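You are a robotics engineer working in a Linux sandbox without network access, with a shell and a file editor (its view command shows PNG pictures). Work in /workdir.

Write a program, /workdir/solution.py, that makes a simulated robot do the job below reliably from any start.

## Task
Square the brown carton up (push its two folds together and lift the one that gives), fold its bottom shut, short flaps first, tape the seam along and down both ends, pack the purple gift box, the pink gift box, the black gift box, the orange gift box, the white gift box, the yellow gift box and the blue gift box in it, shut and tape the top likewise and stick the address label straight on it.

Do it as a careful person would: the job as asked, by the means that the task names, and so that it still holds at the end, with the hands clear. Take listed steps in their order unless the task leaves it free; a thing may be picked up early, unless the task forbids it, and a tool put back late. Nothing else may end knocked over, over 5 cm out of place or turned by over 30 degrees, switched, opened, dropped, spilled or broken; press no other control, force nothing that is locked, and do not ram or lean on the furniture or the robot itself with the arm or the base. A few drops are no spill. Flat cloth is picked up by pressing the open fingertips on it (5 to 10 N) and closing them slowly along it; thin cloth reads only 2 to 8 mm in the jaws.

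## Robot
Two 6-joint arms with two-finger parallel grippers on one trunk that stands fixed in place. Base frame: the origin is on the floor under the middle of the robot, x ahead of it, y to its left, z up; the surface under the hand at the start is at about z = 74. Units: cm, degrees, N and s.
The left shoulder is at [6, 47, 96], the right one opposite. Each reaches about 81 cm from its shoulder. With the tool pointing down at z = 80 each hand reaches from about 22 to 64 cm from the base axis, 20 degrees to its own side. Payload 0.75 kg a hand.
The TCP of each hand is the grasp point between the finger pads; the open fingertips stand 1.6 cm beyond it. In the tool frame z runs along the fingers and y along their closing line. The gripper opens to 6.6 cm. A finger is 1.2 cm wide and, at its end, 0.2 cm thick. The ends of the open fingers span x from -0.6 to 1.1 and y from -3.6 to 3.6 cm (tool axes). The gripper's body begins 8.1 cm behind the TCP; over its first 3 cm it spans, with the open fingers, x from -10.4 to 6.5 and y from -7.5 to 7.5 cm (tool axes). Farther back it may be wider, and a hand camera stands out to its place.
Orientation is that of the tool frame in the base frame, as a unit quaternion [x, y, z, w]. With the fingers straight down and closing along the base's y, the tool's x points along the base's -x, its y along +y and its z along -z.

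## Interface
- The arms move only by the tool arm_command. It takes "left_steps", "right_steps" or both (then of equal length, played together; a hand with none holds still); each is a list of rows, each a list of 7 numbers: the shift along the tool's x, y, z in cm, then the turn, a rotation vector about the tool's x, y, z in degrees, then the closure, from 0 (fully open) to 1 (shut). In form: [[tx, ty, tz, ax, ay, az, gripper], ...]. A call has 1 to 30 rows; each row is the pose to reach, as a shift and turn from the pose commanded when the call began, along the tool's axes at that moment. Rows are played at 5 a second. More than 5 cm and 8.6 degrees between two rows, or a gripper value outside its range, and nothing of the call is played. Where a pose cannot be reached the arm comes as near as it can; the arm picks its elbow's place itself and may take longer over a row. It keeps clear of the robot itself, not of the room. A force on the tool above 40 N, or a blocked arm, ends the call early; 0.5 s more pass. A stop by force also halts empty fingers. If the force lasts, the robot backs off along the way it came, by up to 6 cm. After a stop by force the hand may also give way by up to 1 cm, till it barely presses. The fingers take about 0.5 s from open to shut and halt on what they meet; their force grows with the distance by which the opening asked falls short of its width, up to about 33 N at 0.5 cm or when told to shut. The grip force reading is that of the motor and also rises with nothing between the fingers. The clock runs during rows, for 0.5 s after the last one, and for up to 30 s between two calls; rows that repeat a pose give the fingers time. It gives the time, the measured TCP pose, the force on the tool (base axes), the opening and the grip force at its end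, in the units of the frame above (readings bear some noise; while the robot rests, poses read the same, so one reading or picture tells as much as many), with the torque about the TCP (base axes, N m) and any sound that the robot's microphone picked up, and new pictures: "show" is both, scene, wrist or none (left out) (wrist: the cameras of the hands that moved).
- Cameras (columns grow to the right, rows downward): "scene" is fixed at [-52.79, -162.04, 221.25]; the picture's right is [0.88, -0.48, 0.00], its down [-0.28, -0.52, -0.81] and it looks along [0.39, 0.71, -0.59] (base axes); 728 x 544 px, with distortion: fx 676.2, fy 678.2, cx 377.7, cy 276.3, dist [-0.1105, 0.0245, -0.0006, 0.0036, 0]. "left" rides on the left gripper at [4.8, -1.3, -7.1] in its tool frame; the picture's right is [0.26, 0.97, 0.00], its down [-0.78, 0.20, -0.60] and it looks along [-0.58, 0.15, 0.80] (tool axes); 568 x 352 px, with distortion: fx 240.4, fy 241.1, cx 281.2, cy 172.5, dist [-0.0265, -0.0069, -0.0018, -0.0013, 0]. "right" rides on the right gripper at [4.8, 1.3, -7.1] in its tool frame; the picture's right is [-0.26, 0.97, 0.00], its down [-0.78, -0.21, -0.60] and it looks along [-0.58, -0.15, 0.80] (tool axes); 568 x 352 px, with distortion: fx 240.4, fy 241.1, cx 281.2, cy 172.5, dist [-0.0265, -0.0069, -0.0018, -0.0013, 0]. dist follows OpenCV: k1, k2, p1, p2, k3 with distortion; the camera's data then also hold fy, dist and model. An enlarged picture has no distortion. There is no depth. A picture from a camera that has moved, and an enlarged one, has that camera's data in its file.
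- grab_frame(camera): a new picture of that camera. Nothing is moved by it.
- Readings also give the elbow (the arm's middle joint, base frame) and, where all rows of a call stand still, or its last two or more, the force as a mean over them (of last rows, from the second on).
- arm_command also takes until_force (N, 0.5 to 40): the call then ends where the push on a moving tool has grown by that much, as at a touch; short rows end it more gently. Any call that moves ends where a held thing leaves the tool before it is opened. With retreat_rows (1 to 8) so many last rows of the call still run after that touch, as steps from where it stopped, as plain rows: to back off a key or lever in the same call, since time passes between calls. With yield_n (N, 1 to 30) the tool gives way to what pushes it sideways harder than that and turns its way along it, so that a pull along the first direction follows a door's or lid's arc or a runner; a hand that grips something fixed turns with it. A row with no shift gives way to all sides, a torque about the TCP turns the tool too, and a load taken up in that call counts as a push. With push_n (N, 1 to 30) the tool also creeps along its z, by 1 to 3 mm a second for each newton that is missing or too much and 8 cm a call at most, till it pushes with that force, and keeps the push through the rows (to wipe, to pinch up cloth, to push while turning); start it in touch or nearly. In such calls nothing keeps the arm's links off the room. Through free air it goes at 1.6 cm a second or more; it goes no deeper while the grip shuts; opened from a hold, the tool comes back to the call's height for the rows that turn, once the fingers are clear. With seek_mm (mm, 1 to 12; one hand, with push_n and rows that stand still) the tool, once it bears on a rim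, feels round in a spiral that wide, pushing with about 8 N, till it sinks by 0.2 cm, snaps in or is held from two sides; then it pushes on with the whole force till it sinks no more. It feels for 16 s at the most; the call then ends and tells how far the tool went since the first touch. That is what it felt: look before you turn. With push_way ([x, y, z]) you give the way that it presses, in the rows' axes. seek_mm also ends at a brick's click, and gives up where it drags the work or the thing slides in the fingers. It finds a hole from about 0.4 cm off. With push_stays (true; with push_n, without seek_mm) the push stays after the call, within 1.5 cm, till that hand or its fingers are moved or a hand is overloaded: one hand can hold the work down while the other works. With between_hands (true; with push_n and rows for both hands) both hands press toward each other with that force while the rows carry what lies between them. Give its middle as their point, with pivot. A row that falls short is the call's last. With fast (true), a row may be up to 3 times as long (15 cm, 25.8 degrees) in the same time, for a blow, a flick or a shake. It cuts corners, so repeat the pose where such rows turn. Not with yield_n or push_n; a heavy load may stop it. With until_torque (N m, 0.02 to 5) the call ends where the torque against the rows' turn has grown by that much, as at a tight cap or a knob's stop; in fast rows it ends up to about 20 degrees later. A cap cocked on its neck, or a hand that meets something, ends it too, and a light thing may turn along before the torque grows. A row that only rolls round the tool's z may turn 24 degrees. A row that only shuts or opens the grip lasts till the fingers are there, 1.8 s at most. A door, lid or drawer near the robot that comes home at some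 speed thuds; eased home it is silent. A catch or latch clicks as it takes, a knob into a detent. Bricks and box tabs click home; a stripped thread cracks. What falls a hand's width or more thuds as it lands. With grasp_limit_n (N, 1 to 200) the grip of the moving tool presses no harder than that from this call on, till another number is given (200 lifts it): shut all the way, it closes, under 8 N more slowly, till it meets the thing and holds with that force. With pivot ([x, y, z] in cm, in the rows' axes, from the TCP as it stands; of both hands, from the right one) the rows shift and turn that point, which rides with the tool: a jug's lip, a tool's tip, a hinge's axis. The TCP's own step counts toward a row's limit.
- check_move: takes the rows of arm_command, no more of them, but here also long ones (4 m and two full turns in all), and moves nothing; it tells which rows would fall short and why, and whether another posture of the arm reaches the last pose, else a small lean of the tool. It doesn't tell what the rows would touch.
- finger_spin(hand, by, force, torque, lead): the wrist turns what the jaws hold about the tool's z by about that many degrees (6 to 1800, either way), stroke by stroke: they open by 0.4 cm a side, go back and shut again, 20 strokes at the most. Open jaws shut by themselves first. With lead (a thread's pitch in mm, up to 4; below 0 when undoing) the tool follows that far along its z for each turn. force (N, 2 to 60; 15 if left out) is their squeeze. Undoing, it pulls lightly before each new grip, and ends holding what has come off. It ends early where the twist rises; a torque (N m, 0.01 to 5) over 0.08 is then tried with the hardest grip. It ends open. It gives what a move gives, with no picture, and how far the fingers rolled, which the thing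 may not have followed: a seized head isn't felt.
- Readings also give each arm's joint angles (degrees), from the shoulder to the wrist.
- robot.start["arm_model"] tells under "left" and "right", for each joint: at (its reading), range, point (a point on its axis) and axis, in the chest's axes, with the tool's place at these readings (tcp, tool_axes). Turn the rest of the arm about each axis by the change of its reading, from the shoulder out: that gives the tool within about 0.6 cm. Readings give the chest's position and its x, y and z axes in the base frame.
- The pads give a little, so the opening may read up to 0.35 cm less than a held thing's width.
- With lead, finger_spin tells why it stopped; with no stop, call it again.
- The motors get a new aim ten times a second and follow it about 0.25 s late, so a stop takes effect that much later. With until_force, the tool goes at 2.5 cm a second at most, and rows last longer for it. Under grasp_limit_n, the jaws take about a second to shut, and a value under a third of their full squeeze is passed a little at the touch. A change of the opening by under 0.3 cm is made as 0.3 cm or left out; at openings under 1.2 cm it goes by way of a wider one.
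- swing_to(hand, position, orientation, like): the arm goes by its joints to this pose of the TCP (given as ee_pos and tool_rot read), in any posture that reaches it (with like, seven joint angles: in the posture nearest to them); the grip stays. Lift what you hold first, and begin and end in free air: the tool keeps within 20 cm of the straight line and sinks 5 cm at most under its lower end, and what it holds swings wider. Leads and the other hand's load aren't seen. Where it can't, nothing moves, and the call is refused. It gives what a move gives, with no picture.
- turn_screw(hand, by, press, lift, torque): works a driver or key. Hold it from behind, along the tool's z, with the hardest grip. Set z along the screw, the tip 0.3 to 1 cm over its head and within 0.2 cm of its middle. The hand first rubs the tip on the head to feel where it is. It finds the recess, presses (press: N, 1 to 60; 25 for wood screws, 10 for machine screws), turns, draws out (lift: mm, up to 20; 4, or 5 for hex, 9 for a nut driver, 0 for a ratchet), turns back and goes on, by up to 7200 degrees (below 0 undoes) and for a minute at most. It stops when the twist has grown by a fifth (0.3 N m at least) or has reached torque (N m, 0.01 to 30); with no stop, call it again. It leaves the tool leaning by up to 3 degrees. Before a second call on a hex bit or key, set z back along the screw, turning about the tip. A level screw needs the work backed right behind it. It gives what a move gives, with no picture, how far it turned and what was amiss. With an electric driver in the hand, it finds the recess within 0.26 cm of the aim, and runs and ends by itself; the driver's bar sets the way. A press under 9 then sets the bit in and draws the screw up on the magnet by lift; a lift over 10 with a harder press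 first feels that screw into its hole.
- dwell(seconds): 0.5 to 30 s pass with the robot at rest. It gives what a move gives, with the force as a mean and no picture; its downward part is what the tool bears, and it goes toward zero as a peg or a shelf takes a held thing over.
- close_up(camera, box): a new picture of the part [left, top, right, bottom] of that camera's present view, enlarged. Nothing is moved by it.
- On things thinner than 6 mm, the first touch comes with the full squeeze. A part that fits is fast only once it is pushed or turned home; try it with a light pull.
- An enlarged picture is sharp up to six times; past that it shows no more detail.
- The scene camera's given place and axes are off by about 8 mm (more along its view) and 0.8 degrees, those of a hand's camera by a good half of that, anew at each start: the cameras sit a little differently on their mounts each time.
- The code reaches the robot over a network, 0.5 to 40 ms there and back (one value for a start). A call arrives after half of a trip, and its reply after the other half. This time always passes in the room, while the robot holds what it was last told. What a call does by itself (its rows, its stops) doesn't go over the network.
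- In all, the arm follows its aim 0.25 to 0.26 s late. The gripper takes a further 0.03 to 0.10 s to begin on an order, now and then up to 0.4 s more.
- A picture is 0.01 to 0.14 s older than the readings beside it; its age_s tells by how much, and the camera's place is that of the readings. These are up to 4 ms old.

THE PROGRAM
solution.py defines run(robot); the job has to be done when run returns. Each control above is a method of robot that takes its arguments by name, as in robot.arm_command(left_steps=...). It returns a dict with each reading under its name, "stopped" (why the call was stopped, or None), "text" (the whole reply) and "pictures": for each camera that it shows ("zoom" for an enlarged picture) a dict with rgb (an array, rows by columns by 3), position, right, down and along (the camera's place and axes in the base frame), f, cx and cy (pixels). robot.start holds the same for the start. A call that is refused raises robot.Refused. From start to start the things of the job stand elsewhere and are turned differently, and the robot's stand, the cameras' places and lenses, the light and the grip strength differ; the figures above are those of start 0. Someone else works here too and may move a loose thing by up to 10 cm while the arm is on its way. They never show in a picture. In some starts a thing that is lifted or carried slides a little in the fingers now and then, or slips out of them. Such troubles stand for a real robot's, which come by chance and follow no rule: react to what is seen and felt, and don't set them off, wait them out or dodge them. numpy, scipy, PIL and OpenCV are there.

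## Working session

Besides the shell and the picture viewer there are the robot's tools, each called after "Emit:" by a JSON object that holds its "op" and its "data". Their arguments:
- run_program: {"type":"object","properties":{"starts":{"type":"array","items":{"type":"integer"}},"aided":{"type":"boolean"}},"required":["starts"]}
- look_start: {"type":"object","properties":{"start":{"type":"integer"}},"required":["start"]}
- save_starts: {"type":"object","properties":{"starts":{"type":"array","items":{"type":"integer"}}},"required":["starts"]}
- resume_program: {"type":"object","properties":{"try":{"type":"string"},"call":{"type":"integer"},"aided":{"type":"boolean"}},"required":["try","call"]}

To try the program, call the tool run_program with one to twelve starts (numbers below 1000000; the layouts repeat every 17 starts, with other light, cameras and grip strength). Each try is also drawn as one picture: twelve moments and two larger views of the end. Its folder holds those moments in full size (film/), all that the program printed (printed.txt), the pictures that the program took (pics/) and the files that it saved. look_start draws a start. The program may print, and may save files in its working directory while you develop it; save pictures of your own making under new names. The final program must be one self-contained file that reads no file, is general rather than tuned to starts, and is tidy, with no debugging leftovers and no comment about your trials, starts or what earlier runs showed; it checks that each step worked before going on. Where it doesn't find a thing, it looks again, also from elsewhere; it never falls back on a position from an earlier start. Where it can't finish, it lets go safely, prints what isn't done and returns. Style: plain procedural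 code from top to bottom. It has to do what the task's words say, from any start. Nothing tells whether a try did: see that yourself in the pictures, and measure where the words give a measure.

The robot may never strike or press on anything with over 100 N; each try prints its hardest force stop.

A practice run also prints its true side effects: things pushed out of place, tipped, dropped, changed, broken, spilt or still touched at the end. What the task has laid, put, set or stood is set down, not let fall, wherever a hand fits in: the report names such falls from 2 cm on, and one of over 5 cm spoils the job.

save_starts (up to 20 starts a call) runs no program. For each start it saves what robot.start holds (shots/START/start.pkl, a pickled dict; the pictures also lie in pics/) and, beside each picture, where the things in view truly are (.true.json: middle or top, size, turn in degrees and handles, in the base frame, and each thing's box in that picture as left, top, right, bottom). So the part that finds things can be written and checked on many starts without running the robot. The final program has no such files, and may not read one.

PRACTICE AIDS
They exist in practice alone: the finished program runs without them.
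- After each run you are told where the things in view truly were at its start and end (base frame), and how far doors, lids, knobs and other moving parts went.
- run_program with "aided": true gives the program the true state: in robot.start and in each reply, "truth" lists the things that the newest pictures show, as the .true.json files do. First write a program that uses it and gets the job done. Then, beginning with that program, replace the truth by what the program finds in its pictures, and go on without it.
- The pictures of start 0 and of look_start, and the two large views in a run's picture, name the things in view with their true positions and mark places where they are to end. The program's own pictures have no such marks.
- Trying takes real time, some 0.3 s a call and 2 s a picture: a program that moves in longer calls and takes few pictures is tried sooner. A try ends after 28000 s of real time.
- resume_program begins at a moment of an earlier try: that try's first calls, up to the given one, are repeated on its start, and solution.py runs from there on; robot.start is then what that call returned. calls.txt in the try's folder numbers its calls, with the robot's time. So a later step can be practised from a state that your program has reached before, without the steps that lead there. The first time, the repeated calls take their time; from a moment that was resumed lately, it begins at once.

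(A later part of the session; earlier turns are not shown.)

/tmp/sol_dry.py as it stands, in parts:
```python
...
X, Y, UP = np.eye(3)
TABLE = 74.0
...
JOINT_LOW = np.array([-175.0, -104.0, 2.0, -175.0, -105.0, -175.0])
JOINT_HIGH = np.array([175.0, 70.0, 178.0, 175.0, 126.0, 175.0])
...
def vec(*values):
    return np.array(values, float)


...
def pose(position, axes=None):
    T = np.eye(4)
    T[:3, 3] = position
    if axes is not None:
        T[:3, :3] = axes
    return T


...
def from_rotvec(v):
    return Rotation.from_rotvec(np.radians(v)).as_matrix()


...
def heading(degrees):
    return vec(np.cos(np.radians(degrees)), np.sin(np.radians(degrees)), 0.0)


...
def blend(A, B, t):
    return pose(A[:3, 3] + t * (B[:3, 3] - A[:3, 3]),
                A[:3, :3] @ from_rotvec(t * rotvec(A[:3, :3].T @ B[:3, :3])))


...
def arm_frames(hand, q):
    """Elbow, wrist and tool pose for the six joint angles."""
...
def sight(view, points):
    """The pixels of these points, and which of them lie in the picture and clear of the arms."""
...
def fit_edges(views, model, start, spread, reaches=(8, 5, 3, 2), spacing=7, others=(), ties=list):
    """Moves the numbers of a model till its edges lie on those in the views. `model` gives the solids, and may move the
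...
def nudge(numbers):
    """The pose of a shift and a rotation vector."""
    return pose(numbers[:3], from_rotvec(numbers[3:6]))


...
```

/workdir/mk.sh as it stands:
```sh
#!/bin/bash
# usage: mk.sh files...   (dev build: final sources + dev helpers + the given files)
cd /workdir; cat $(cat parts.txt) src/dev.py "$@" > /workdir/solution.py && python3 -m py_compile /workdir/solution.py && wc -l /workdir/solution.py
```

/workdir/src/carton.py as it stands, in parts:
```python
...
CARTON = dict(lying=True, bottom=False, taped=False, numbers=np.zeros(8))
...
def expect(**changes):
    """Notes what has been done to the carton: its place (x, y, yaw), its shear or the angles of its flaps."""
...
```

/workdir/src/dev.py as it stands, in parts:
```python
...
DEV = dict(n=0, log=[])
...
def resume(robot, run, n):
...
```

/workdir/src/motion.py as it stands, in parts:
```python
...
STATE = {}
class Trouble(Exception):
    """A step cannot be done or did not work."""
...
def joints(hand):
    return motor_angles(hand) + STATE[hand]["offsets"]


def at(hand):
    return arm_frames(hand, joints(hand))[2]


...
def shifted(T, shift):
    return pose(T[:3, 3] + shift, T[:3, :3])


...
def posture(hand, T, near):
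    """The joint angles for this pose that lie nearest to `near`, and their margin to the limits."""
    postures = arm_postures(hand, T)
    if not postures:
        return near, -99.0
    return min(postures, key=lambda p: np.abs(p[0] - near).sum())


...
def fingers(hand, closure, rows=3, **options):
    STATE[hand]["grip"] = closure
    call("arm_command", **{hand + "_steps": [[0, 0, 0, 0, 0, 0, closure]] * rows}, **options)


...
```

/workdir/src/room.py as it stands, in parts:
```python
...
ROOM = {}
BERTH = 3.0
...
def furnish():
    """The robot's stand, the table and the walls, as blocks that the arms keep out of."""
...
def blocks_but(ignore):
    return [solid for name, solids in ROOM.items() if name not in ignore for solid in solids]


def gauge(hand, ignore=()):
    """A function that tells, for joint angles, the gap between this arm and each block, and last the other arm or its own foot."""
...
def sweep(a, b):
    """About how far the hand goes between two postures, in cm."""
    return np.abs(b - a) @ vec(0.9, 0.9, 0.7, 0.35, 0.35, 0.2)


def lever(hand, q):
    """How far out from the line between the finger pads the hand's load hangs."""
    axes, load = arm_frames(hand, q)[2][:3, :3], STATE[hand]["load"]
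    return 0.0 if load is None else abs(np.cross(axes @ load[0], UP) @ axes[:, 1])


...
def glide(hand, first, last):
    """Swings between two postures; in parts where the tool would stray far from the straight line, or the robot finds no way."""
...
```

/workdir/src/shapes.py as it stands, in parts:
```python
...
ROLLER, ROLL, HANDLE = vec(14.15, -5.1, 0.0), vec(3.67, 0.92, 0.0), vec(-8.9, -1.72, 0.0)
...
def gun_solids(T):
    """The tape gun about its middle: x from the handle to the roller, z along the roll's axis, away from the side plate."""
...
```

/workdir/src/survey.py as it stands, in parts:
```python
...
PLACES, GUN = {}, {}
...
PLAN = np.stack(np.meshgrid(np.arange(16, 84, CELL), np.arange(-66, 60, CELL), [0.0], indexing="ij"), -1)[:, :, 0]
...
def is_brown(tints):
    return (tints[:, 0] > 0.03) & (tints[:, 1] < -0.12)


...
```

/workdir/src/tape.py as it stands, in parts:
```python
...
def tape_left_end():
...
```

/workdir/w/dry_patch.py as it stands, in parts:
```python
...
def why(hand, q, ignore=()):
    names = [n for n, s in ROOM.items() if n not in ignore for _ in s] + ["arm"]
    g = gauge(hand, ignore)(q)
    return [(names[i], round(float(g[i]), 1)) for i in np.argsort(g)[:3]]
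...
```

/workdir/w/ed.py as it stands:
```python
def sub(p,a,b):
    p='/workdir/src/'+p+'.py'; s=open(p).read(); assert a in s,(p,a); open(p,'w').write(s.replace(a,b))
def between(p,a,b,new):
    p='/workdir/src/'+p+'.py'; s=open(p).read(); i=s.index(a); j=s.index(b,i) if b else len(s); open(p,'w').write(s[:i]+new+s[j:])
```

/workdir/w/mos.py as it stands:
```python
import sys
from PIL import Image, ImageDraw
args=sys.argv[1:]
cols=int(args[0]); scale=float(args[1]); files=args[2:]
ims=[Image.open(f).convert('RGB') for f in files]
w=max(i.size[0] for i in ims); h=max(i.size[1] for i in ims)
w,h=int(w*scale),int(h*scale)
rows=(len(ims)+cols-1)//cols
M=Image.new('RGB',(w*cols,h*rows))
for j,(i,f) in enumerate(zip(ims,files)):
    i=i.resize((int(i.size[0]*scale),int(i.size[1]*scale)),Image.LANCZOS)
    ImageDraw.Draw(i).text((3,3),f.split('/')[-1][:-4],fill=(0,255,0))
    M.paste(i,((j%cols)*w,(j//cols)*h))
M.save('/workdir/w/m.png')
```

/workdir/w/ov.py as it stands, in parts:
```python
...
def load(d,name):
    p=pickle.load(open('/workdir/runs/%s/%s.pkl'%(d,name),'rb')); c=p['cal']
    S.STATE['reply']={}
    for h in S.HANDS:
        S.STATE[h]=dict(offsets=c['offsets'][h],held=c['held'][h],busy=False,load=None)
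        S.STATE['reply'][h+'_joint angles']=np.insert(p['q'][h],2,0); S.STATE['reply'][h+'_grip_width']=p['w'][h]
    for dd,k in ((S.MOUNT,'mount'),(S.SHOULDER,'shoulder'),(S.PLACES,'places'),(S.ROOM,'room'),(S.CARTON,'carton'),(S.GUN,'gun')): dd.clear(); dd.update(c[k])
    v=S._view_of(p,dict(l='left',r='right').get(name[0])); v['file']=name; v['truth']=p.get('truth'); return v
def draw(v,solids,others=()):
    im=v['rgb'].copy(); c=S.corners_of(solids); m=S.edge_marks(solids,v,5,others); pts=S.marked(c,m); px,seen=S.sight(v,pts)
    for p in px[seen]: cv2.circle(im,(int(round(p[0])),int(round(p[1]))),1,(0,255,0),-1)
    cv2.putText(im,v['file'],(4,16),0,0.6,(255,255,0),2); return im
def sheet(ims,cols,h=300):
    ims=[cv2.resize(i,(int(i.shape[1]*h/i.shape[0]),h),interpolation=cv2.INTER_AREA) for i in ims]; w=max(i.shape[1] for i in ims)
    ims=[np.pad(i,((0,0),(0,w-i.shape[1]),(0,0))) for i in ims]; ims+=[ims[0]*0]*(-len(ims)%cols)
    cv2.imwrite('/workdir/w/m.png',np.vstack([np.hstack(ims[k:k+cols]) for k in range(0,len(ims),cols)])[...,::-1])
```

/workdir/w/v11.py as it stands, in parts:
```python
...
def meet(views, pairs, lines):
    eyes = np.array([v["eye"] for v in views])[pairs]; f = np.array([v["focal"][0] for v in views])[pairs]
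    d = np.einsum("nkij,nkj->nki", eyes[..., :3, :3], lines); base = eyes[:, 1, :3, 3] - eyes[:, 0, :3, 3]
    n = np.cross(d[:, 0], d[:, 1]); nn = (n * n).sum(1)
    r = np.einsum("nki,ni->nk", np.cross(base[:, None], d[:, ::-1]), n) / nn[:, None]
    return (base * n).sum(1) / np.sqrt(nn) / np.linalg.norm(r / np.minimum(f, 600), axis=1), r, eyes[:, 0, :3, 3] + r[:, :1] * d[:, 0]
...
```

View /workdir/w/m.png

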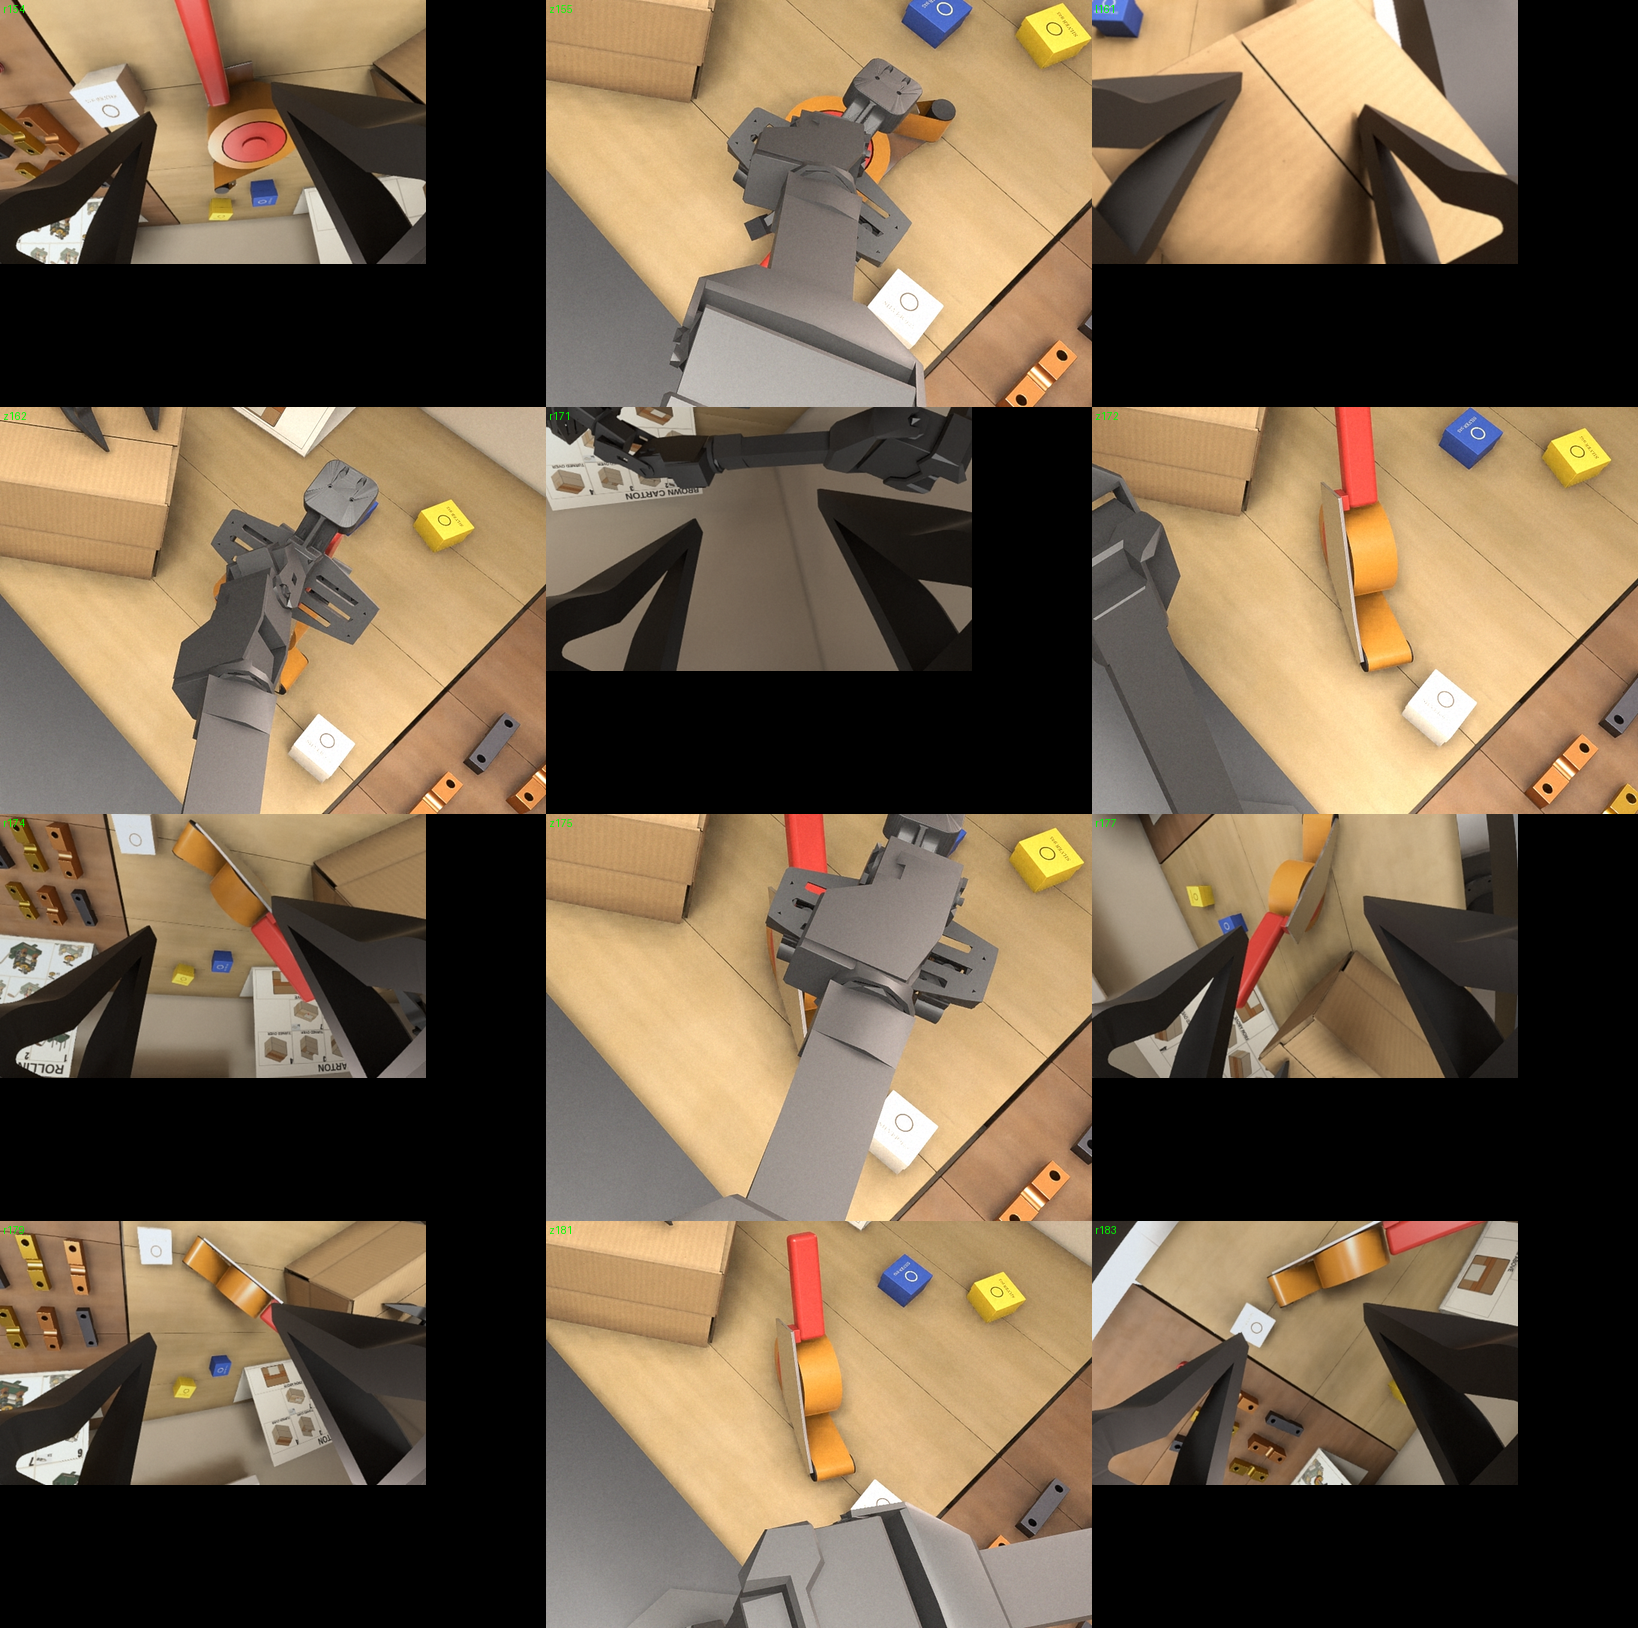

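```bash
cd /workdir; cat w/dry.py | head -60; cat w/dry_patch.py
```

```text
"""Dry run of solution.py against an ideal robot: dry.py 'code' start..."""
import sys, os, pickle, glob, time, copy, numpy as np
sys.path.insert(0, "/workdir"); os.makedirs("/tmp/dry", exist_ok=True); os.chdir("/tmp/dry")
import solution as S
class R:
    class Refused(Exception): pass
    def __getattr__(s, name):
        def f(**k):
            r = dict(S.STATE["reply"]); r["stopped"] = None; r["text"] = ""; return r
        return f
S.joints = lambda h: S.STATE[h]["q"]
S.opening = lambda h: 5.0 if S.STATE[h]["grip"] == 1 and S.STATE.get("gift") else 6.6 * (1 - S.STATE[h]["grip"])
S.angles = S.snap = S.dzoom = S.look = S.zoom = S.show = S.checkpoint = S.truth = lambda *a, **k: None
S.find_again = lambda *a, **k: 0.0
S.held_gift = lambda h, K: K
_take, _set = S.take_gift, S.set_gift
def take(*a, **k): S.STATE["gift"] = True; return _take(*a, **k)
def set_(*a, **k):
    r = _set(*a, **k); S.STATE["gift"] = False; return r
S.take_gift, S.set_gift = take, set_
_choose = S.choose
def choose(hand, ways, *a, **k):
    m, n, way, q = S.rate(hand, ways, *a, **k)
    if m < S.DEV.get("tell", 0.5): print("   [%s %s merit %.2f #%s q %s]" % (sys._getframe(2).f_code.co_name, hand, m, n, None if q is None else q.round().astype(int)))
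    if m < -0.3: raise S.Trouble("the %s hand cannot get there" % hand)
    return way, q
S.choose = choose
if os.path.exists("/workdir/w/dry_patch.py"): exec(open("/workdir/w/dry_patch.py").read(), S.__dict__)
def layout(s):
    c = pickle.load(open("/workdir/w/lay/%d.pkl" % s, "rb"))
    S.STATE.clear(); S.STATE["robot"] = R(); st = pickle.load(open("/workdir/shots/%d/start.pkl" % s, "rb")); S.STATE["reply"] = st
    for h in S.HANDS:
        q = np.delete(st[h + "_joint angles"], 2); T = S.arm_frames(h, q)[2]
        S.STATE[h] = dict(offsets=np.zeros(6), grip=0.0, busy=False, gift=None, load=None, held=np.zeros((0, 4)), slack=np.zeros(6), q=q, goal=T, aim=T)
    S.CARTON.update(lying=True, bottom=False, numbers=np.zeros(8)); S.ROOM.clear(); S.PLACES.clear(); S.mount_cameras(); S.furnish(); S.STATE["edge"] = c["edge"]; S.DEV["n"] = 0
    S.STATE["scene"] = S.view_of.__globals__["_view_of"](st["pictures"]["scene"])
    for n, p in c["places"].items(): S.note(n, p)
def from_ck(run, n):
    c = pickle.load(open(glob.glob("/workdir/runs/%03d_*/ck%d.pkl" % (run, n))[0], "rb")); S.DEV["start"] = str(s)
    S.ROOM.clear(); S.PLACES.clear(); S.resume(R(), run, n); S.furnish(); S.expect() if "near" in S.ROOM else None
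S.from_ck = from_ck
starts = [int(a) for a in sys.argv[2:]] or sorted(int(f.split("/")[-1][:-4]) for f in glob.glob("/workdir/w/lay/*.pkl"))
for s in starts:
    layout(s); t = time.process_time(); print("start", s, end=" ")
    try: exec(sys.argv[1], S.__dict__); print("ok", S.DEV["n"], "calls %.0fs" % (time.process_time() - t))
    except S.Trouble as e:
        import traceback; print("TROUBLE", e, [f.name for f in traceback.extract_tb(e.__traceback__)][2:])
def fit_carton(views, reach, unsure): return CARTON["numbers"], 1.0
_both = set_out_both
def set_out_both(ways, ignore=(), reach=12.0, gap=1.5):
    try: out = _both(ways, ignore, reach, gap)
    except Trouble:
        print([[round(rate(h, [w], (*ignore, other(h)), reach, gap)[0], 1) for w in ways[h]] for h in HANDS]); raise
    if DEV.get("tell", 0.5) > 0.9: print("   pair", [(next(i for i, w in enumerate(ways[h]) if w is o), round(rate(h, [o], (*ignore, other(h)), reach, gap)[0], 1)) for h, o in zip(HANDS, out)])
    return out
_aside = move_aside
def move_aside(name, busy): _aside(name, busy); print("(%s->%s)" % (name, PLACES[name][:2]), end=" ")
def lag(hand, point=None): return vec(0, 0, 0.4)
_route = route
def why(hand, q, ignore=()):
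    names = [n for n, s in ROOM.items() if n not in ignore for _ in s] + ["arm"]
    g = gauge(hand, ignore)(q)
    return [(names[i], round(float(g[i]), 1)) for i in np.argsort(g)[:3]]
def route(hand, first, last):
    try: return _route(hand, first, last)
    except Trouble:
        print("\n  route", hand, first.round(), why(hand, first), last.round(), why(hand, last), "other", joints(other(hand)).round()); raise
def trace(hand, way, ignore=(), every=2):
    for q, m in arm_postures(hand, way[0]):
        print(" posture")
        for k, T in enumerate(way):
            q, m = posture(hand, T, q)
            if k % every == 0 or k == len(way) - 1: print("  ", k, q.round().astype(int), round(m), why(hand, q, ignore)[:2])
_sq = squaring_place
def squaring_place():
    p = _sq()
    if far_off(p): print("[slide %s->%s]" % (PLACES["carton"].round(), p.round()), end=" ")
    return p
def held_gun(): carry_gun(vec(DEV.get("droop", 145), 1, 1.2, 0, 0)); return True
_open = opening
def opening(h): return 2.2 if h == "right" and STATE[h]["grip"] == 1 and sys._getframe(1).f_code.co_name == "take_gun" else _open(h)
import sys
def is_taped(): return True
def roller_lag(): return vec(0, 0, 1.7)
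def glance(h, **k): expect(**{n: 90 for n in k if n in ("near", "far")})
def lies_in(hand, name): peek(hand, berth_pose(name)[:3, 3], 0, 5, distance=34); ROOM[name] = gift_at(berth_pose(name)); return True
_insp = inspect
def inspect(*a, **k):
    import io, contextlib
    with contextlib.redirect_stdout(io.StringIO()): return _insp(*a, **k)
def upright():
    PLACES.pop("carton"); ROOM.pop("carton"); CARTON.update(lying=False, bottom=True); expect(place=workplace())
    for h in HANDS: STATE[h]["q"] = q = vec(10, -25, 105, 0, 95, 0); STATE[h]["goal"] = STATE[h]["aim"] = arm_frames(h, q)[2]
def brief(hand, way, ignore=()):
    out = []
    for postures, margin in follow(hand, way):
        if margin < -20: continue
        k = int(np.argmin([why(hand, q, ignore)[0][1] for q in postures]))
        out.append((round(margin), why(hand, postures[k], ignore)[0], "%d/%d" % (k, len(postures))))
    return max(out, default=None, key=lambda o: min(o[0] / 12, o[1][1] / 0.8))
state = lambda *a: None

_turn = turn_gift
def turn_gift(hand, name, slope, twist): print("[turn %s %d %d]" % (name, slope, twist), end=" "); _turn(hand, name, slope, twist); note(name, PLACES[name])
def held_label(style): peek("right", at("left")[:3, 3], 0, 25, distance=24); print("[label %s]" % (style,), end=" "); return label_grip(*style)
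def label_lies(): return True
def everything(first=0):
    GUN["home"] = PLACES["gun"]
    for step in NAMES[first:]: globals()[step]()
    clear_away()
```

```bash
cd /workdir; ./mk.sh >/dev/null; cat > /tmp/a.py <<'E'
def go(s, n):
    DEV["start"]=str(s); ROOM.clear(); PLACES.clear(); resume(STATE["robot"],113,n); furnish(); expect()
    print("\n", s, "seat", GUN["seat"].round(1), "q", joints("right").round(), "lever", lever("right", joints("right")), CARTON["numbers"].round(1))
go(103,463)
try: tape_left_end()
except Trouble as e: print(e)
go(111,577)
try: tape_left_end()
except Trouble as e: print(e)
go(114,590)
print(STATE["left"]["held"], why("left", joints("left")))
E
OMP_NUM_THREADS=1 python3 -u w/dry.py "$(cat /tmp/a.py)" 1; sed -n 578,596p runs/113_start114/calls.txt | tr '\n' ';'; ls runs/113_start114/*5[89][0-9].png
```

```text
start 1 
 103 seat [136.3   0.7   1.2  -0.3  -0.2] q [ 10. -19. 133.  -6.  17.   8.] lever 0.8829510025728928 [ 37.1  -3.2 -49.2  -2.5  90.   90.   98.  103.5]

  route right [ 10. -19. 133.  -6.  17.   8.] [('table', 1.3), ('arm', 7.5), ('walls', 15.4)] [ 80.  27.  70. -35.  50.  55.] [('walls', 0.9), ('stand', 1.4), ('far', 2.4)] other [46. 51. 66. 57. 47. 90.]
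the right arm has no free way

 111 seat [139.6   0.8   1.2   0.6   0.3] q [ 19. -18. 131. -23.  19.  28.] lever 0.27236524631991116 [ 36.8  -3.5 -50.3  -2.4  90.   90.   98.2 101.2]

  route right [ 19. -18. 131. -23.  19.  28.] [('table', 1.1), ('arm', 7.5), ('walls', 10.9)] [ 81.  26.  72. -40.  48.  60.] [('walls', 0.9), ('stand', 1.4), ('far', 2.4)] other [46. 52. 64. 56. 48. 91.]
the right arm has no free way

 114 seat [139.    1.3   1.3  -0.1  -2.7] q [ 10.   0. 100.   0.  75.   0.] lever 0.0 [ 36.6  -3.  -51.1  -1.3  88.8  90.2  97.9 105.6]
[[-3.23 -1.29  3.48  2.  ]
 [ 0.86  0.55  5.68  2.  ]
 [-6.1  -0.76  8.39  2.  ]
 [-2.    1.08 10.59  2.  ]] [('feeder', -1.4), ('feeder', 0.4), ('table', 1.9)]
ok 590 calls 15s
578 983.4 s grab_frame;579 986.1 s arm_command;580 987.7 s swing_to;581 990.7 s swing_to;582 991.9 s swing_to;583 991.9 s grab_frame;584 992.1 s close_up;585 993.4 s arm_command;586 994.8 s arm_command;587 996.5 s arm_command;588 998.8 s arm_command;589 999.6 s swing_to;590 1000.3 s swing_to;591 1007.2 s grab_frame;592 1008.8 s arm_command;593 1009.9 s arm_command;594 1011.8 s swing_to;595 1013.0 s arm_command;596 1013.7 s arm_command;runs/113_start114/l583.png
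runs/113_start114/s591.png
runs/113_start114/z584.png
```

```bash
cd /workdir; cat > /tmp/a.py <<'E'
def go(s, n):
    DEV["start"]=str(s); ROOM.clear(); PLACES.clear(); resume(STATE["robot"],113,n); furnish(); expect()
go(103,463)
first, last = joints("right"), vec(80,27,70,-35,50,55)
for q in np.linspace(first,last,16): print(q.round().astype(int), why("right", q), round(lever("right", q),1), arm_frames("right", q)[2][:3,3].round())
print({n: p.round() for n,p in PLACES.items()}, GUN["home"])
E
OMP_NUM_THREADS=1 python3 -u w/dry.py "$(cat /tmp/a.py)" 1; cd runs/113_start114;  python3 /workdir/w/mos.py 3 0.75 l583.png z584.png s591.png
```

```text
start 1 [ 10 -19 133  -6  17   8] [('table', 1.3), ('arm', 7.5), ('walls', 15.4)] 0.9 [ 43. -41. 101.]
[ 14 -16 129  -8  19  11] [('table', 1.7), ('arm', 7.5), ('walls', 12.7)] 0.7 [ 44. -38. 101.]
[ 19 -13 125 -10  22  14] [('table', 2.1), ('arm', 7.5), ('walls', 9.9)] 0.5 [ 45. -35. 102.]
[ 24 -10 120 -12  24  17] [('table', 2.4), ('walls', 7.3), ('walls', 7.3)] 0.4 [ 46. -31. 102.]
[ 28  -7 116 -14  26  20] [('table', 2.7), ('walls', 5.1), ('near', 5.1)] 0.2 [ 46. -28. 103.]
[ 33  -4 112 -16  28  23] [('near', 2.8), ('table', 2.9), ('righthand', 3.1)] 0.1 [ 46. -24. 103.]
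[ 38  -1 108 -18  30  27] [('near', 1.2), ('walls', 1.5), ('righthand', 1.5)] 0.0 [ 45. -20. 103.]
[ 42   2 104 -20  32  30] [('near', 0.1), ('righthand', 0.5), ('walls', 0.7)] 0.1 [ 44. -16. 103.]
[ 47   6  99 -22  35  33] [('walls', -2.9), ('righthand', -2.8), ('near', -2.4)] 0.1 [ 43. -13. 103.]
[ 52   9  95 -24  37  36] [('arm', -3.0), ('near', -2.5), ('righthand', -2.3)] 0.2 [ 42.  -9. 103.]
[ 57  12  91 -25  39  39] [('arm', -4.5), ('near', -2.4), ('far', -2.4)] 0.2 [ 40.  -5. 103.]
[ 61  15  87 -27  41  42] [('arm', -4.1), ('far', -2.4), ('near', -2.0)] 0.1 [ 37.  -2. 103.]
[ 66  18  83 -29  43  46] [('arm', -4.0), ('far', -2.3), ('lefthand', -2.2)] 0.1 [ 35.   2. 103.]
[ 71  21  78 -31  46  49] [('lefthand', -3.0), ('far', -2.1), ('near', -1.7)] 0.0 [ 32.   5. 103.]
[ 75  24  74 -33  48  52] [('walls', -2.4), ('lefthand', -2.0), ('far', -1.8)] 0.1 [ 28.   8. 103.]
[ 80  27  70 -35  50  55] [('walls', 0.6), ('stand', 0.7), ('far', 2.3)] 0.2 [ 24.  10. 102.]
{'easel': array([65., -8.,  3.]), 'feeder': array([  61.,   24., -123.])} [ 41.3  -39.95   6.61]
ok 463 calls 0s
```

View /workdir/w/m.png

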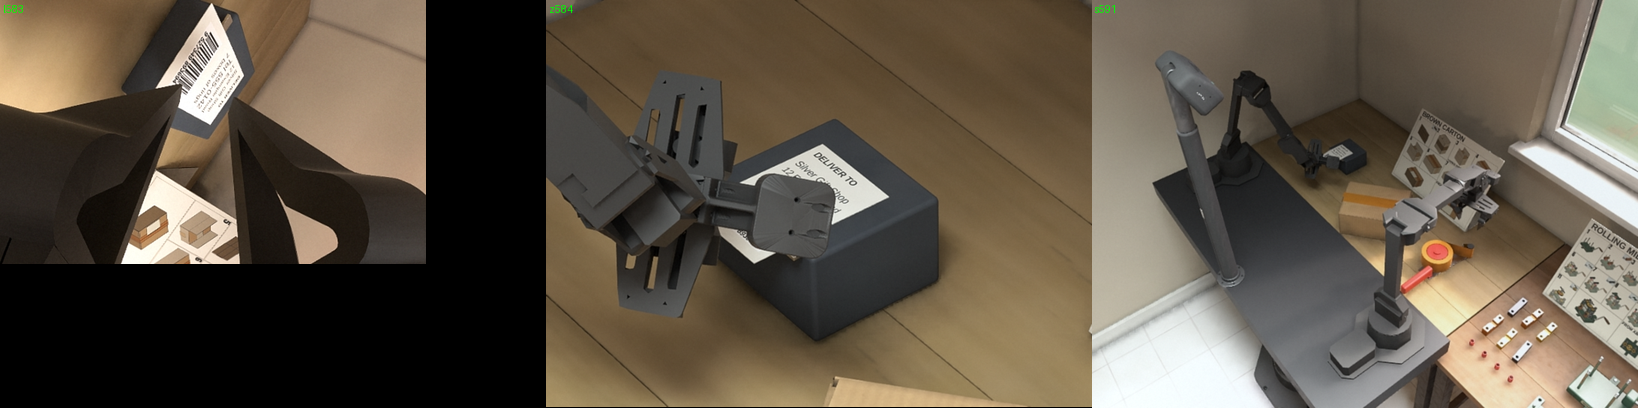

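```bash
cd /workdir; cat > /tmp/ed1.py <<'E'
import sys; sys.path.insert(0,'/workdir/w')
from ed import *
between('room','def route(hand, first, last):','def glide(','''def stops_between(hand, first, last, count):
    """Postures scattered about the way between two others, those that make the shortest detour first."""
    chance = np.random.default_rng(count)
    stops, ends = [], [arm_frames(hand, q)[2] for q in (first, last)]
    for t, wide in zip(chance.uniform(-0.2, 1.2, count).clip(0, 1), chance.uniform(0.2, 1.3, count)):
        between, T = first + t * (last - first), shifted(blend(*ends, t), wide * (12 * UP + 10 * chance.normal(size=3)))
        stops += [between + wide * chance.normal(size=6) * (25, 30, 30, 30, 30, 25), posture(hand, T, between)[0]]
    stops = [q for q in stops if (q > JOINT_LOW + 12).all() and (q < JOINT_HIGH - 4).all() and abs(q[4]) > 10 and 25 < q[2] < 150]
    return sorted(stops, key=lambda q: sweep(first, q) + sweep(q, last))


def route(hand, first, last):
    """Postures by which the arm gets from one to the other without touching anything or letting a load swing in the fingers.
    Chains of stops grow from both ends till two of them meet."""
    room = gauge(hand)
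    gaps = lambda q: np.append(room(q), BERTH + 5 - lever(hand, q))
    free = lambda a, b: all((gaps(q) >= need).all() for q in np.linspace(a, b, 3 + int(sweep(a, b) / 2.5)))
    for berth, count in ((BERTH, 700), (1.5, 2000)):
        need, trees = np.minimum(berth, np.minimum(gaps(first), gaps(last)) - 0.3), ([[first]], [[last]])
        if free(first, last):
            return [last]
        for stop in (q for q in stops_between(hand, first, last, count) if (gaps(q) >= need + berth / 3).all()):
            nearest = [tree[:1] + sorted(tree[1:], key=lambda chain: sweep(chain[-1], stop) + 8 * len(chain))[:5] for tree in trees]
            ahead, behind = (next((chain + [stop] for chain in chains if free(chain[-1], stop)), None) for chains in nearest)
            if ahead and behind:
                return ahead[1:] + behind[-2::-1]
            for tree, chain in zip(trees, (ahead, behind)):
                tree += [chain] if chain else []
    raise Trouble("the %s arm has no free way" % hand)


''')
E
python3 /tmp/ed1.py; ./mk.sh; cat > /tmp/a.py <<'E'
import time
def go(s, n):
    DEV["start"]=str(s); ROOM.clear(); PLACES.clear(); resume(STATE["robot"],113,n); furnish(); expect()
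for s,n,last in ((103,463,vec(80,27,70,-35,50,55)),(111,577,vec(81,26,72,-40,48,60))):
    go(s,n); t=time.time()
    stops=route("right", joints("right"), last)
    print(time.time()-t)
    for q in stops: print(q.round().astype(int), why("right", q), round(lever("right", q),1), arm_frames("right", q)[2][:3,3].round())
    print(why("left", joints("left")), at("left")[:3,3].round())
E
OMP_NUM_THREADS=1 python3 -u w/dry.py "$(cat /tmp/a.py)" 1
```

```text
2496 /workdir/solution.py
start 1 1.7434532642364502
[ 59 -18 102 -28  57  40] [('near', 6.8), ('walls', 6.8), ('walls', 7.3)] 0.5 [ 32. -18. 116.]
[ 78  -9  96 -34  61  52] [('near', 5.7), ('walls', 5.8), ('stand', 6.3)] 0.3 [ 24.  -8. 115.]
[ 75 -16  83  -5  45  74] [('arm', 7.5), ('stand', 14.3), ('stand', 25.9)] 0.2 [ 18.  -5. 131.]
[ 80  27  70 -35  50  55] [('walls', 0.6), ('stand', 0.7), ('far', 2.3)] 0.2 [ 24.  10. 102.]
[('far', -1.1), ('near', -0.8), ('righthand', -0.5)] [41. -6. 83.]
1.0770988464355469
[ 62 -16 100 -30  56  43] [('near', 6.3), ('walls', 6.4), ('righthand', 7.2)] 0.2 [ 32. -16. 116.]
[ 79  -9  95 -37  59  55] [('near', 5.7), ('walls', 5.7), ('stand', 6.1)] 0.2 [ 24.  -8. 115.]
[ 78   4  97 -42  14  57] [('stand', 3.2), ('arm', 6.7), ('far', 8.5)] 3.7 [ 21.   7. 112.]
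[ 81  26  72 -40  48  60] [('stand', 0.9), ('walls', 1.0), ('far', 2.5)] 0.3 [ 24.  10. 103.]
[('far', -1.1), ('near', -0.8), ('righthand', -0.7)] [40. -6. 83.]
ok 577 calls 3s
```

```bash
cd /workdir; cat w/ov.py w/ed.py; python3 - <<'E'
import pickle
for f in ("runs/113_start101/z166.pkl","runs/113_start113/z181.pkl","runs/113_start113/z155.pkl"):
    p=pickle.load(open(f,"rb")); t=p["truth"]; t=t["things"] if isinstance(t,dict) else t
    print([{k:v for k,v in x.items() if k!="box"} for x in t if "tape" in x["name"]])
E
```

```text
"""ov.py RUNDIR 'model code' names... : overlay of solids on saved views -> w/m.png"""
import sys,pickle,numpy as np,cv2
sys.path.insert(0,'/workdir'); import solution as S
def load(d,name):
    p=pickle.load(open('/workdir/runs/%s/%s.pkl'%(d,name),'rb')); c=p['cal']
    S.STATE['reply']={}
    for h in S.HANDS:
        S.STATE[h]=dict(offsets=c['offsets'][h],held=c['held'][h],busy=False,load=None)
        S.STATE['reply'][h+'_joint angles']=np.insert(p['q'][h],2,0); S.STATE['reply'][h+'_grip_width']=p['w'][h]
    for dd,k in ((S.MOUNT,'mount'),(S.SHOULDER,'shoulder'),(S.PLACES,'places'),(S.ROOM,'room'),(S.CARTON,'carton'),(S.GUN,'gun')): dd.clear(); dd.update(c[k])
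    v=S._view_of(p,dict(l='left',r='right').get(name[0])); v['file']=name; v['truth']=p.get('truth'); return v
def draw(v,solids,others=()):
    im=v['rgb'].copy(); c=S.corners_of(solids); m=S.edge_marks(solids,v,5,others); pts=S.marked(c,m); px,seen=S.sight(v,pts)
    for p in px[seen]: cv2.circle(im,(int(round(p[0])),int(round(p[1]))),1,(0,255,0),-1)
    cv2.putText(im,v['file'],(4,16),0,0.6,(255,255,0),2); return im
def sheet(ims,cols,h=300):
    ims=[cv2.resize(i,(int(i.shape[1]*h/i.shape[0]),h),interpolation=cv2.INTER_AREA) for i in ims]; w=max(i.shape[1] for i in ims)
    ims=[np.pad(i,((0,0),(0,w-i.shape[1]),(0,0))) for i in ims]; ims+=[ims[0]*0]*(-len(ims)%cols)
    cv2.imwrite('/workdir/w/m.png',np.vstack([np.hstack(ims[k:k+cols]) for k in range(0,len(ims),cols)])[...,::-1])
def sub(p,a,b):
    p='/workdir/src/'+p+'.py'; s=open(p).read(); assert a in s,(p,a); open(p,'w').write(s.replace(a,b))
def between(p,a,b,new):
    p='/workdir/src/'+p+'.py'; s=open(p).read(); i=s.index(a); j=s.index(b,i) if b else len(s); open(p,'w').write(s[:i]+new+s[j:])
[]
[]
[]
```

```bash
cd /workdir; cat > src/fallen.py <<'E'


def gun_colours(view):
    """How red and how orange each pixel is, from 0 to 1."""
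    logs = np.log(view["tone"].reshape(-1, 3) ** 2 + 4)
    tints = logs[:, ::2] - logs[:, 1:2]
    red, blue = (tints - (np.median(tints[is_brown(tints)], 0) if is_brown(tints).any() else (0.2, -0.35))).T
    redness = np.clip((red - 0.25) / 0.25, 0, 1) * np.clip(blue / 0.15 + 1, 0, 1)
    orangeness = np.clip((red - 0.5 * blue - 0.15) / 0.2, 0, 1) * (1 - redness)
    return cv2.GaussianBlur(np.column_stack([redness, orangeness]).reshape(view["rgb"].shape[:2] + (2,)), (0, 0), 2)


def colour_scores(views, maps, points, kinds):
    """For each row of points, how well the views show them red (kind 0) or orange (kind 1)."""
    total = 0.0
    for view, colours in zip(views, maps):
        pixels, seen = sight(view, points.reshape(-1, 3))
        columns, rows = pixels.astype(int).T
        total = total + seen * (colours[rows, columns, np.tile(kinds, len(points))] - 0.3)
    return (total.reshape(points.shape[:2]) / len(views) - (points[..., 2] < TABLE - 0.5)).mean(1)


def find_fallen_gun(views, others):
    """The place of the tape gun however it lies, or None. Poses are tried out on its colours, and the best ones on its edges."""
    handle = [HANDLE + (x, y, z) for x in (-5.8, -2, 2, 5.8) for y in (-0.8, 0.8) for z in (-1.2, 1.2)]
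    rim = [ROLL + 4.8 * heading(45 * k) + z * UP for k in range(8) for z in (-1.9, 1.9)]
    strip = [ROLLER + (x, y, z) for x, y in ((0, 1), (-3, 4.6)) for z in (-1.9, 1.9)]
    skin, kinds = np.array(handle + rim + strip) - HANDLE, [0] * len(handle) + [1] * len(rim + strip)
    maps, chance = [gun_colours(view) for view in views], np.random.default_rng(0)
    rated = lambda places, turns: colour_scores(views, maps, places[:, None] + skin @ turns.transpose(0, 2, 1), kinds)
    cells = (PLAN[::5, ::5].reshape(-1, 1, 3) + np.arange(TABLE + 1, TABLE + 25, 1.25)[:, None] * UP).reshape(-1, 3)
    places = cells[np.argsort(-colour_scores(views, maps, cells[:, None], [0]))[:150]].repeat(120, 0)
    turns = Rotation.from_quat(chance.normal(size=(len(places), 4))).as_matrix()
    best = np.argsort(-rated(places, turns))[:60]
    places, turns = places[best], turns[best]
    for step in np.geomspace(1.5, 0.2, 16):
        tries = step * chance.normal(size=(len(places), 40, 6)) * (np.arange(40) > 0)[:, None]
        places = (places[:, None] + tries[..., :3]).reshape(-1, 3)
        turns = turns.repeat(40, 0) @ from_rotvec(tries[..., 3:].reshape(-1, 3) * (25, 7, 7))
        scores = rated(places, turns)
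        best = scores.reshape(-1, 40).argmax(1) + 40 * np.arange(len(tries))
        places, turns, scores = places[best], turns[best], scores[best]
    fits = []
    for k in np.argsort(-scores)[:8]:
        G = pose(places[k], turns[k]) @ pose(-HANDLE)
        numbers, _, share = fit_edges(views, lambda x: gun_solids(G @ nudge(x)), np.zeros(6), (1, 1, 1, 12, 6, 6), (12, 8, 5, 3, 2), others=others)
        fits.append((share + scores[k], G @ nudge(numbers)))
        print("   ", round(scores[k], 2), round(share, 2), numbers.round(1), fits[-1][1][:3, 3].round(1), Rotation.from_matrix(fits[-1][1][:3, :3]).as_euler("ZYX", True).round())
    merit, G = max(fits, key=lambda fit: fit[0])
    return G
E
./mk.sh src/fallen.py; cat > /tmp/f.py <<'E'
import sys,time; sys.path.insert(0,'/workdir/w')
from ov import *
ims=[]
for d,names in (("113_start101","r153 z154 r156 r158 z160"),("113_start113","r174 z175 r177 r179 z181"),("113_start101","r153 z154"),("113_start113","r171 z172 r174 z175")):
    vs=[load(d,n) for n in names.split()]
    t=time.time(); G=S.find_fallen_gun(vs, S.blocks_but(["gun"])); print(time.time()-t)
    ims+=[draw(v,S.gun_solids(G)) for v in vs[-2:]]
    c=S.gun_colours(vs[-2]); ims.append((np.dstack([c[...,0],c[...,1],0*c[...,0]])*255).astype(np.uint8))
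sheet(ims,3,280)
E
python3 /tmp/f.py
```

```text
2546 /workdir/solution.py
    0.15 0.41 [-0.3  0.  -0.8 -4.5 -2.3 -0.4] [ 34.7 -20.7  76.9] [   2.    5. -179.]
    0.15 0.71 [ 0.  -0.1 -0.6 -5.5 -0.7 -0.9] [ 33.3 -20.9  76.8] [ -0.  -4. 179.]
    0.11 0.12 [ 0.1 -0.2  0.3  1.3  0.6 -0.3] [ 20.9 -19.6  87.7] [-157.  -63.  158.]
    0.11 0.13 [ 0.   0.3 -0.3  2.1  0.2  0.8] [ 22.  -22.8  86.9] [-158.  -63.  -24.]
    0.11 0.12 [ 0.6  0.  -0.1 -1.8 -0.1  0.2] [ 20.1 -22.5  86.7] [-165.  -56.  -21.]
    0.11 0.13 [-0.4  0.2  0.2  1.2 -0.3  0.6] [ 19.3 -18.9  87.2] [-166.  -56.  164.]
    0.11 0.12 [-0.1 -0.1  0.2 -3.3 -0.7 -0.4] [ 19.6 -19.4  87.4] [-162.  -56.  155.]
    0.11 0.14 [0.4 0.1 0.4 0.4 2.8 0.8] [ 20.3 -23.   88.9] [-164.  -56.  -18.]
2.99592661857605
    0.33 0.76 [ 0.1 -0.  -0.   4.3 -0.6  2.8] [ 42.6 -26.8  82.6] [-119.   48.  -91.]
    0.33 0.76 [ 0.  -0.8 -0.2  4.3  0.2 -0.7] [ 42.6 -26.8  82.5] [-119.   48.  -91.]
    0.32 0.75 [-0.2 -0.7 -0.3  5.8 -1.2  3.8] [ 42.6 -26.8  82.5] [-119.   48.  -91.]
    0.32 0.76 [ 0.3  0.5  0.3  3.9  1.4 -0.7] [ 42.6 -26.8  82.6] [-118.   48.  -91.]
    0.32 0.75 [-0.3 -0.3 -0.1  5.3  0.1  2.7] [ 42.6 -26.8  82.5] [-119.   48.  -91.]
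    0.32 0.75 [-0.5 -0.5 -0.2  3.5 -2.3  5.6] [ 42.6 -26.8  82.5] [-119.   48.  -91.]
    0.32 0.75 [-0.7 -0.7 -0.4  7.7 -2.1 10.8] [ 42.6 -26.8  82.5] [-119.   48.  -91.]
    0.32 0.75 [-0.   0.2 -0.   5.6 -0.1  4.5] [ 42.6 -26.8  82.6] [-119.   48.  -91.]
3.084143877029419
    0.15 0.16 [ 0.1  0.   0.1 -1.3  1.7 -0.1] [ 33.6 -24.2  88.7] [-148.  -68.  135.]
    0.15 0.71 [  0.7   0.    1.4 -11.7  -6.    0.2] [ 33.3 -20.9  76.9] [ -0.  -3. 179.]
    0.15 0.14 [ 0.  -0.1  0.1 -1.6  2.1  0.4] [ 33.8 -24.1  88.3] [-149.  -68.  134.]
    0.14 0.17 [ 0.3  0.2  0.3 -3.2  1.8 -0.2] [ 33.2 -24.1  89.4] [-145.  -69.  133.]
    0.14 0.2 [ 0.1  0.1  0.2 -4.4  1.3  0.1] [ 33.2 -24.4  89.5] [-149.  -68.  133.]
    0.14 0.12 [ 0.2  0.2  0.2 -0.   1.  -1.7] [ 33.8 -26.8  87.7] [-163.  -60.   13.]
    0.14 0.11 [-0.3  0.3  0.1 -3.3  0.9 -3.9] [ 34.1 -26.6  87.6] [-168.  -61.   16.]
    0.14 0.13 [-0.  -0.1 -0.1 -5.8  1.2 -0.1] [ 32.9 -28.1  86.8] [-150.  -57.  -27.]
1.3500027656555176
    0.32 0.33 [ 0.3  0.8 -0.1 -3.  -1.3 -1.8] [ 46.3 -25.8  77.6] [-133.  -20.  -77.]
    0.32 0.41 [-0.2  0.6  0.  -3.1 -2.2  1.9] [ 46.4 -25.8  78. ] [-133.  -16.  -75.]
    0.32 0.42 [-0.6  0.5  0.3 -0.5 -0.8  3.9] [ 46.1 -26.3  78.2] [-134.  -17.  -76.]
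    0.32 0.4 [-0.8  1.1 -0.1 -1.4 -1.6  3.3] [ 46.3 -26.1  77.4] [-133.  -18.  -74.]
    0.32 0.39 [-0.3  0.7  0.  -2.1 -1.1  1.8] [ 46.2 -25.9  78.3] [-133.  -16.  -75.]
    0.32 0.4 [ 0.3 -0.1  0.1 -2.6 -1.1  3.5] [ 46.3 -26.   78.5] [-134.  -15.  -73.]
    0.32 0.32 [-0.3  0.3  0.2 -2.7  0.9  2.2] [ 46.9 -25.4  78.3] [-136.  -19.  -78.]
    0.32 0.44 [-0.4  0.2  0.1 -1.5 -1.7  1.3] [ 46.2 -26.1  78.3] [-134.  -16.  -76.]
2.320146322250366
```

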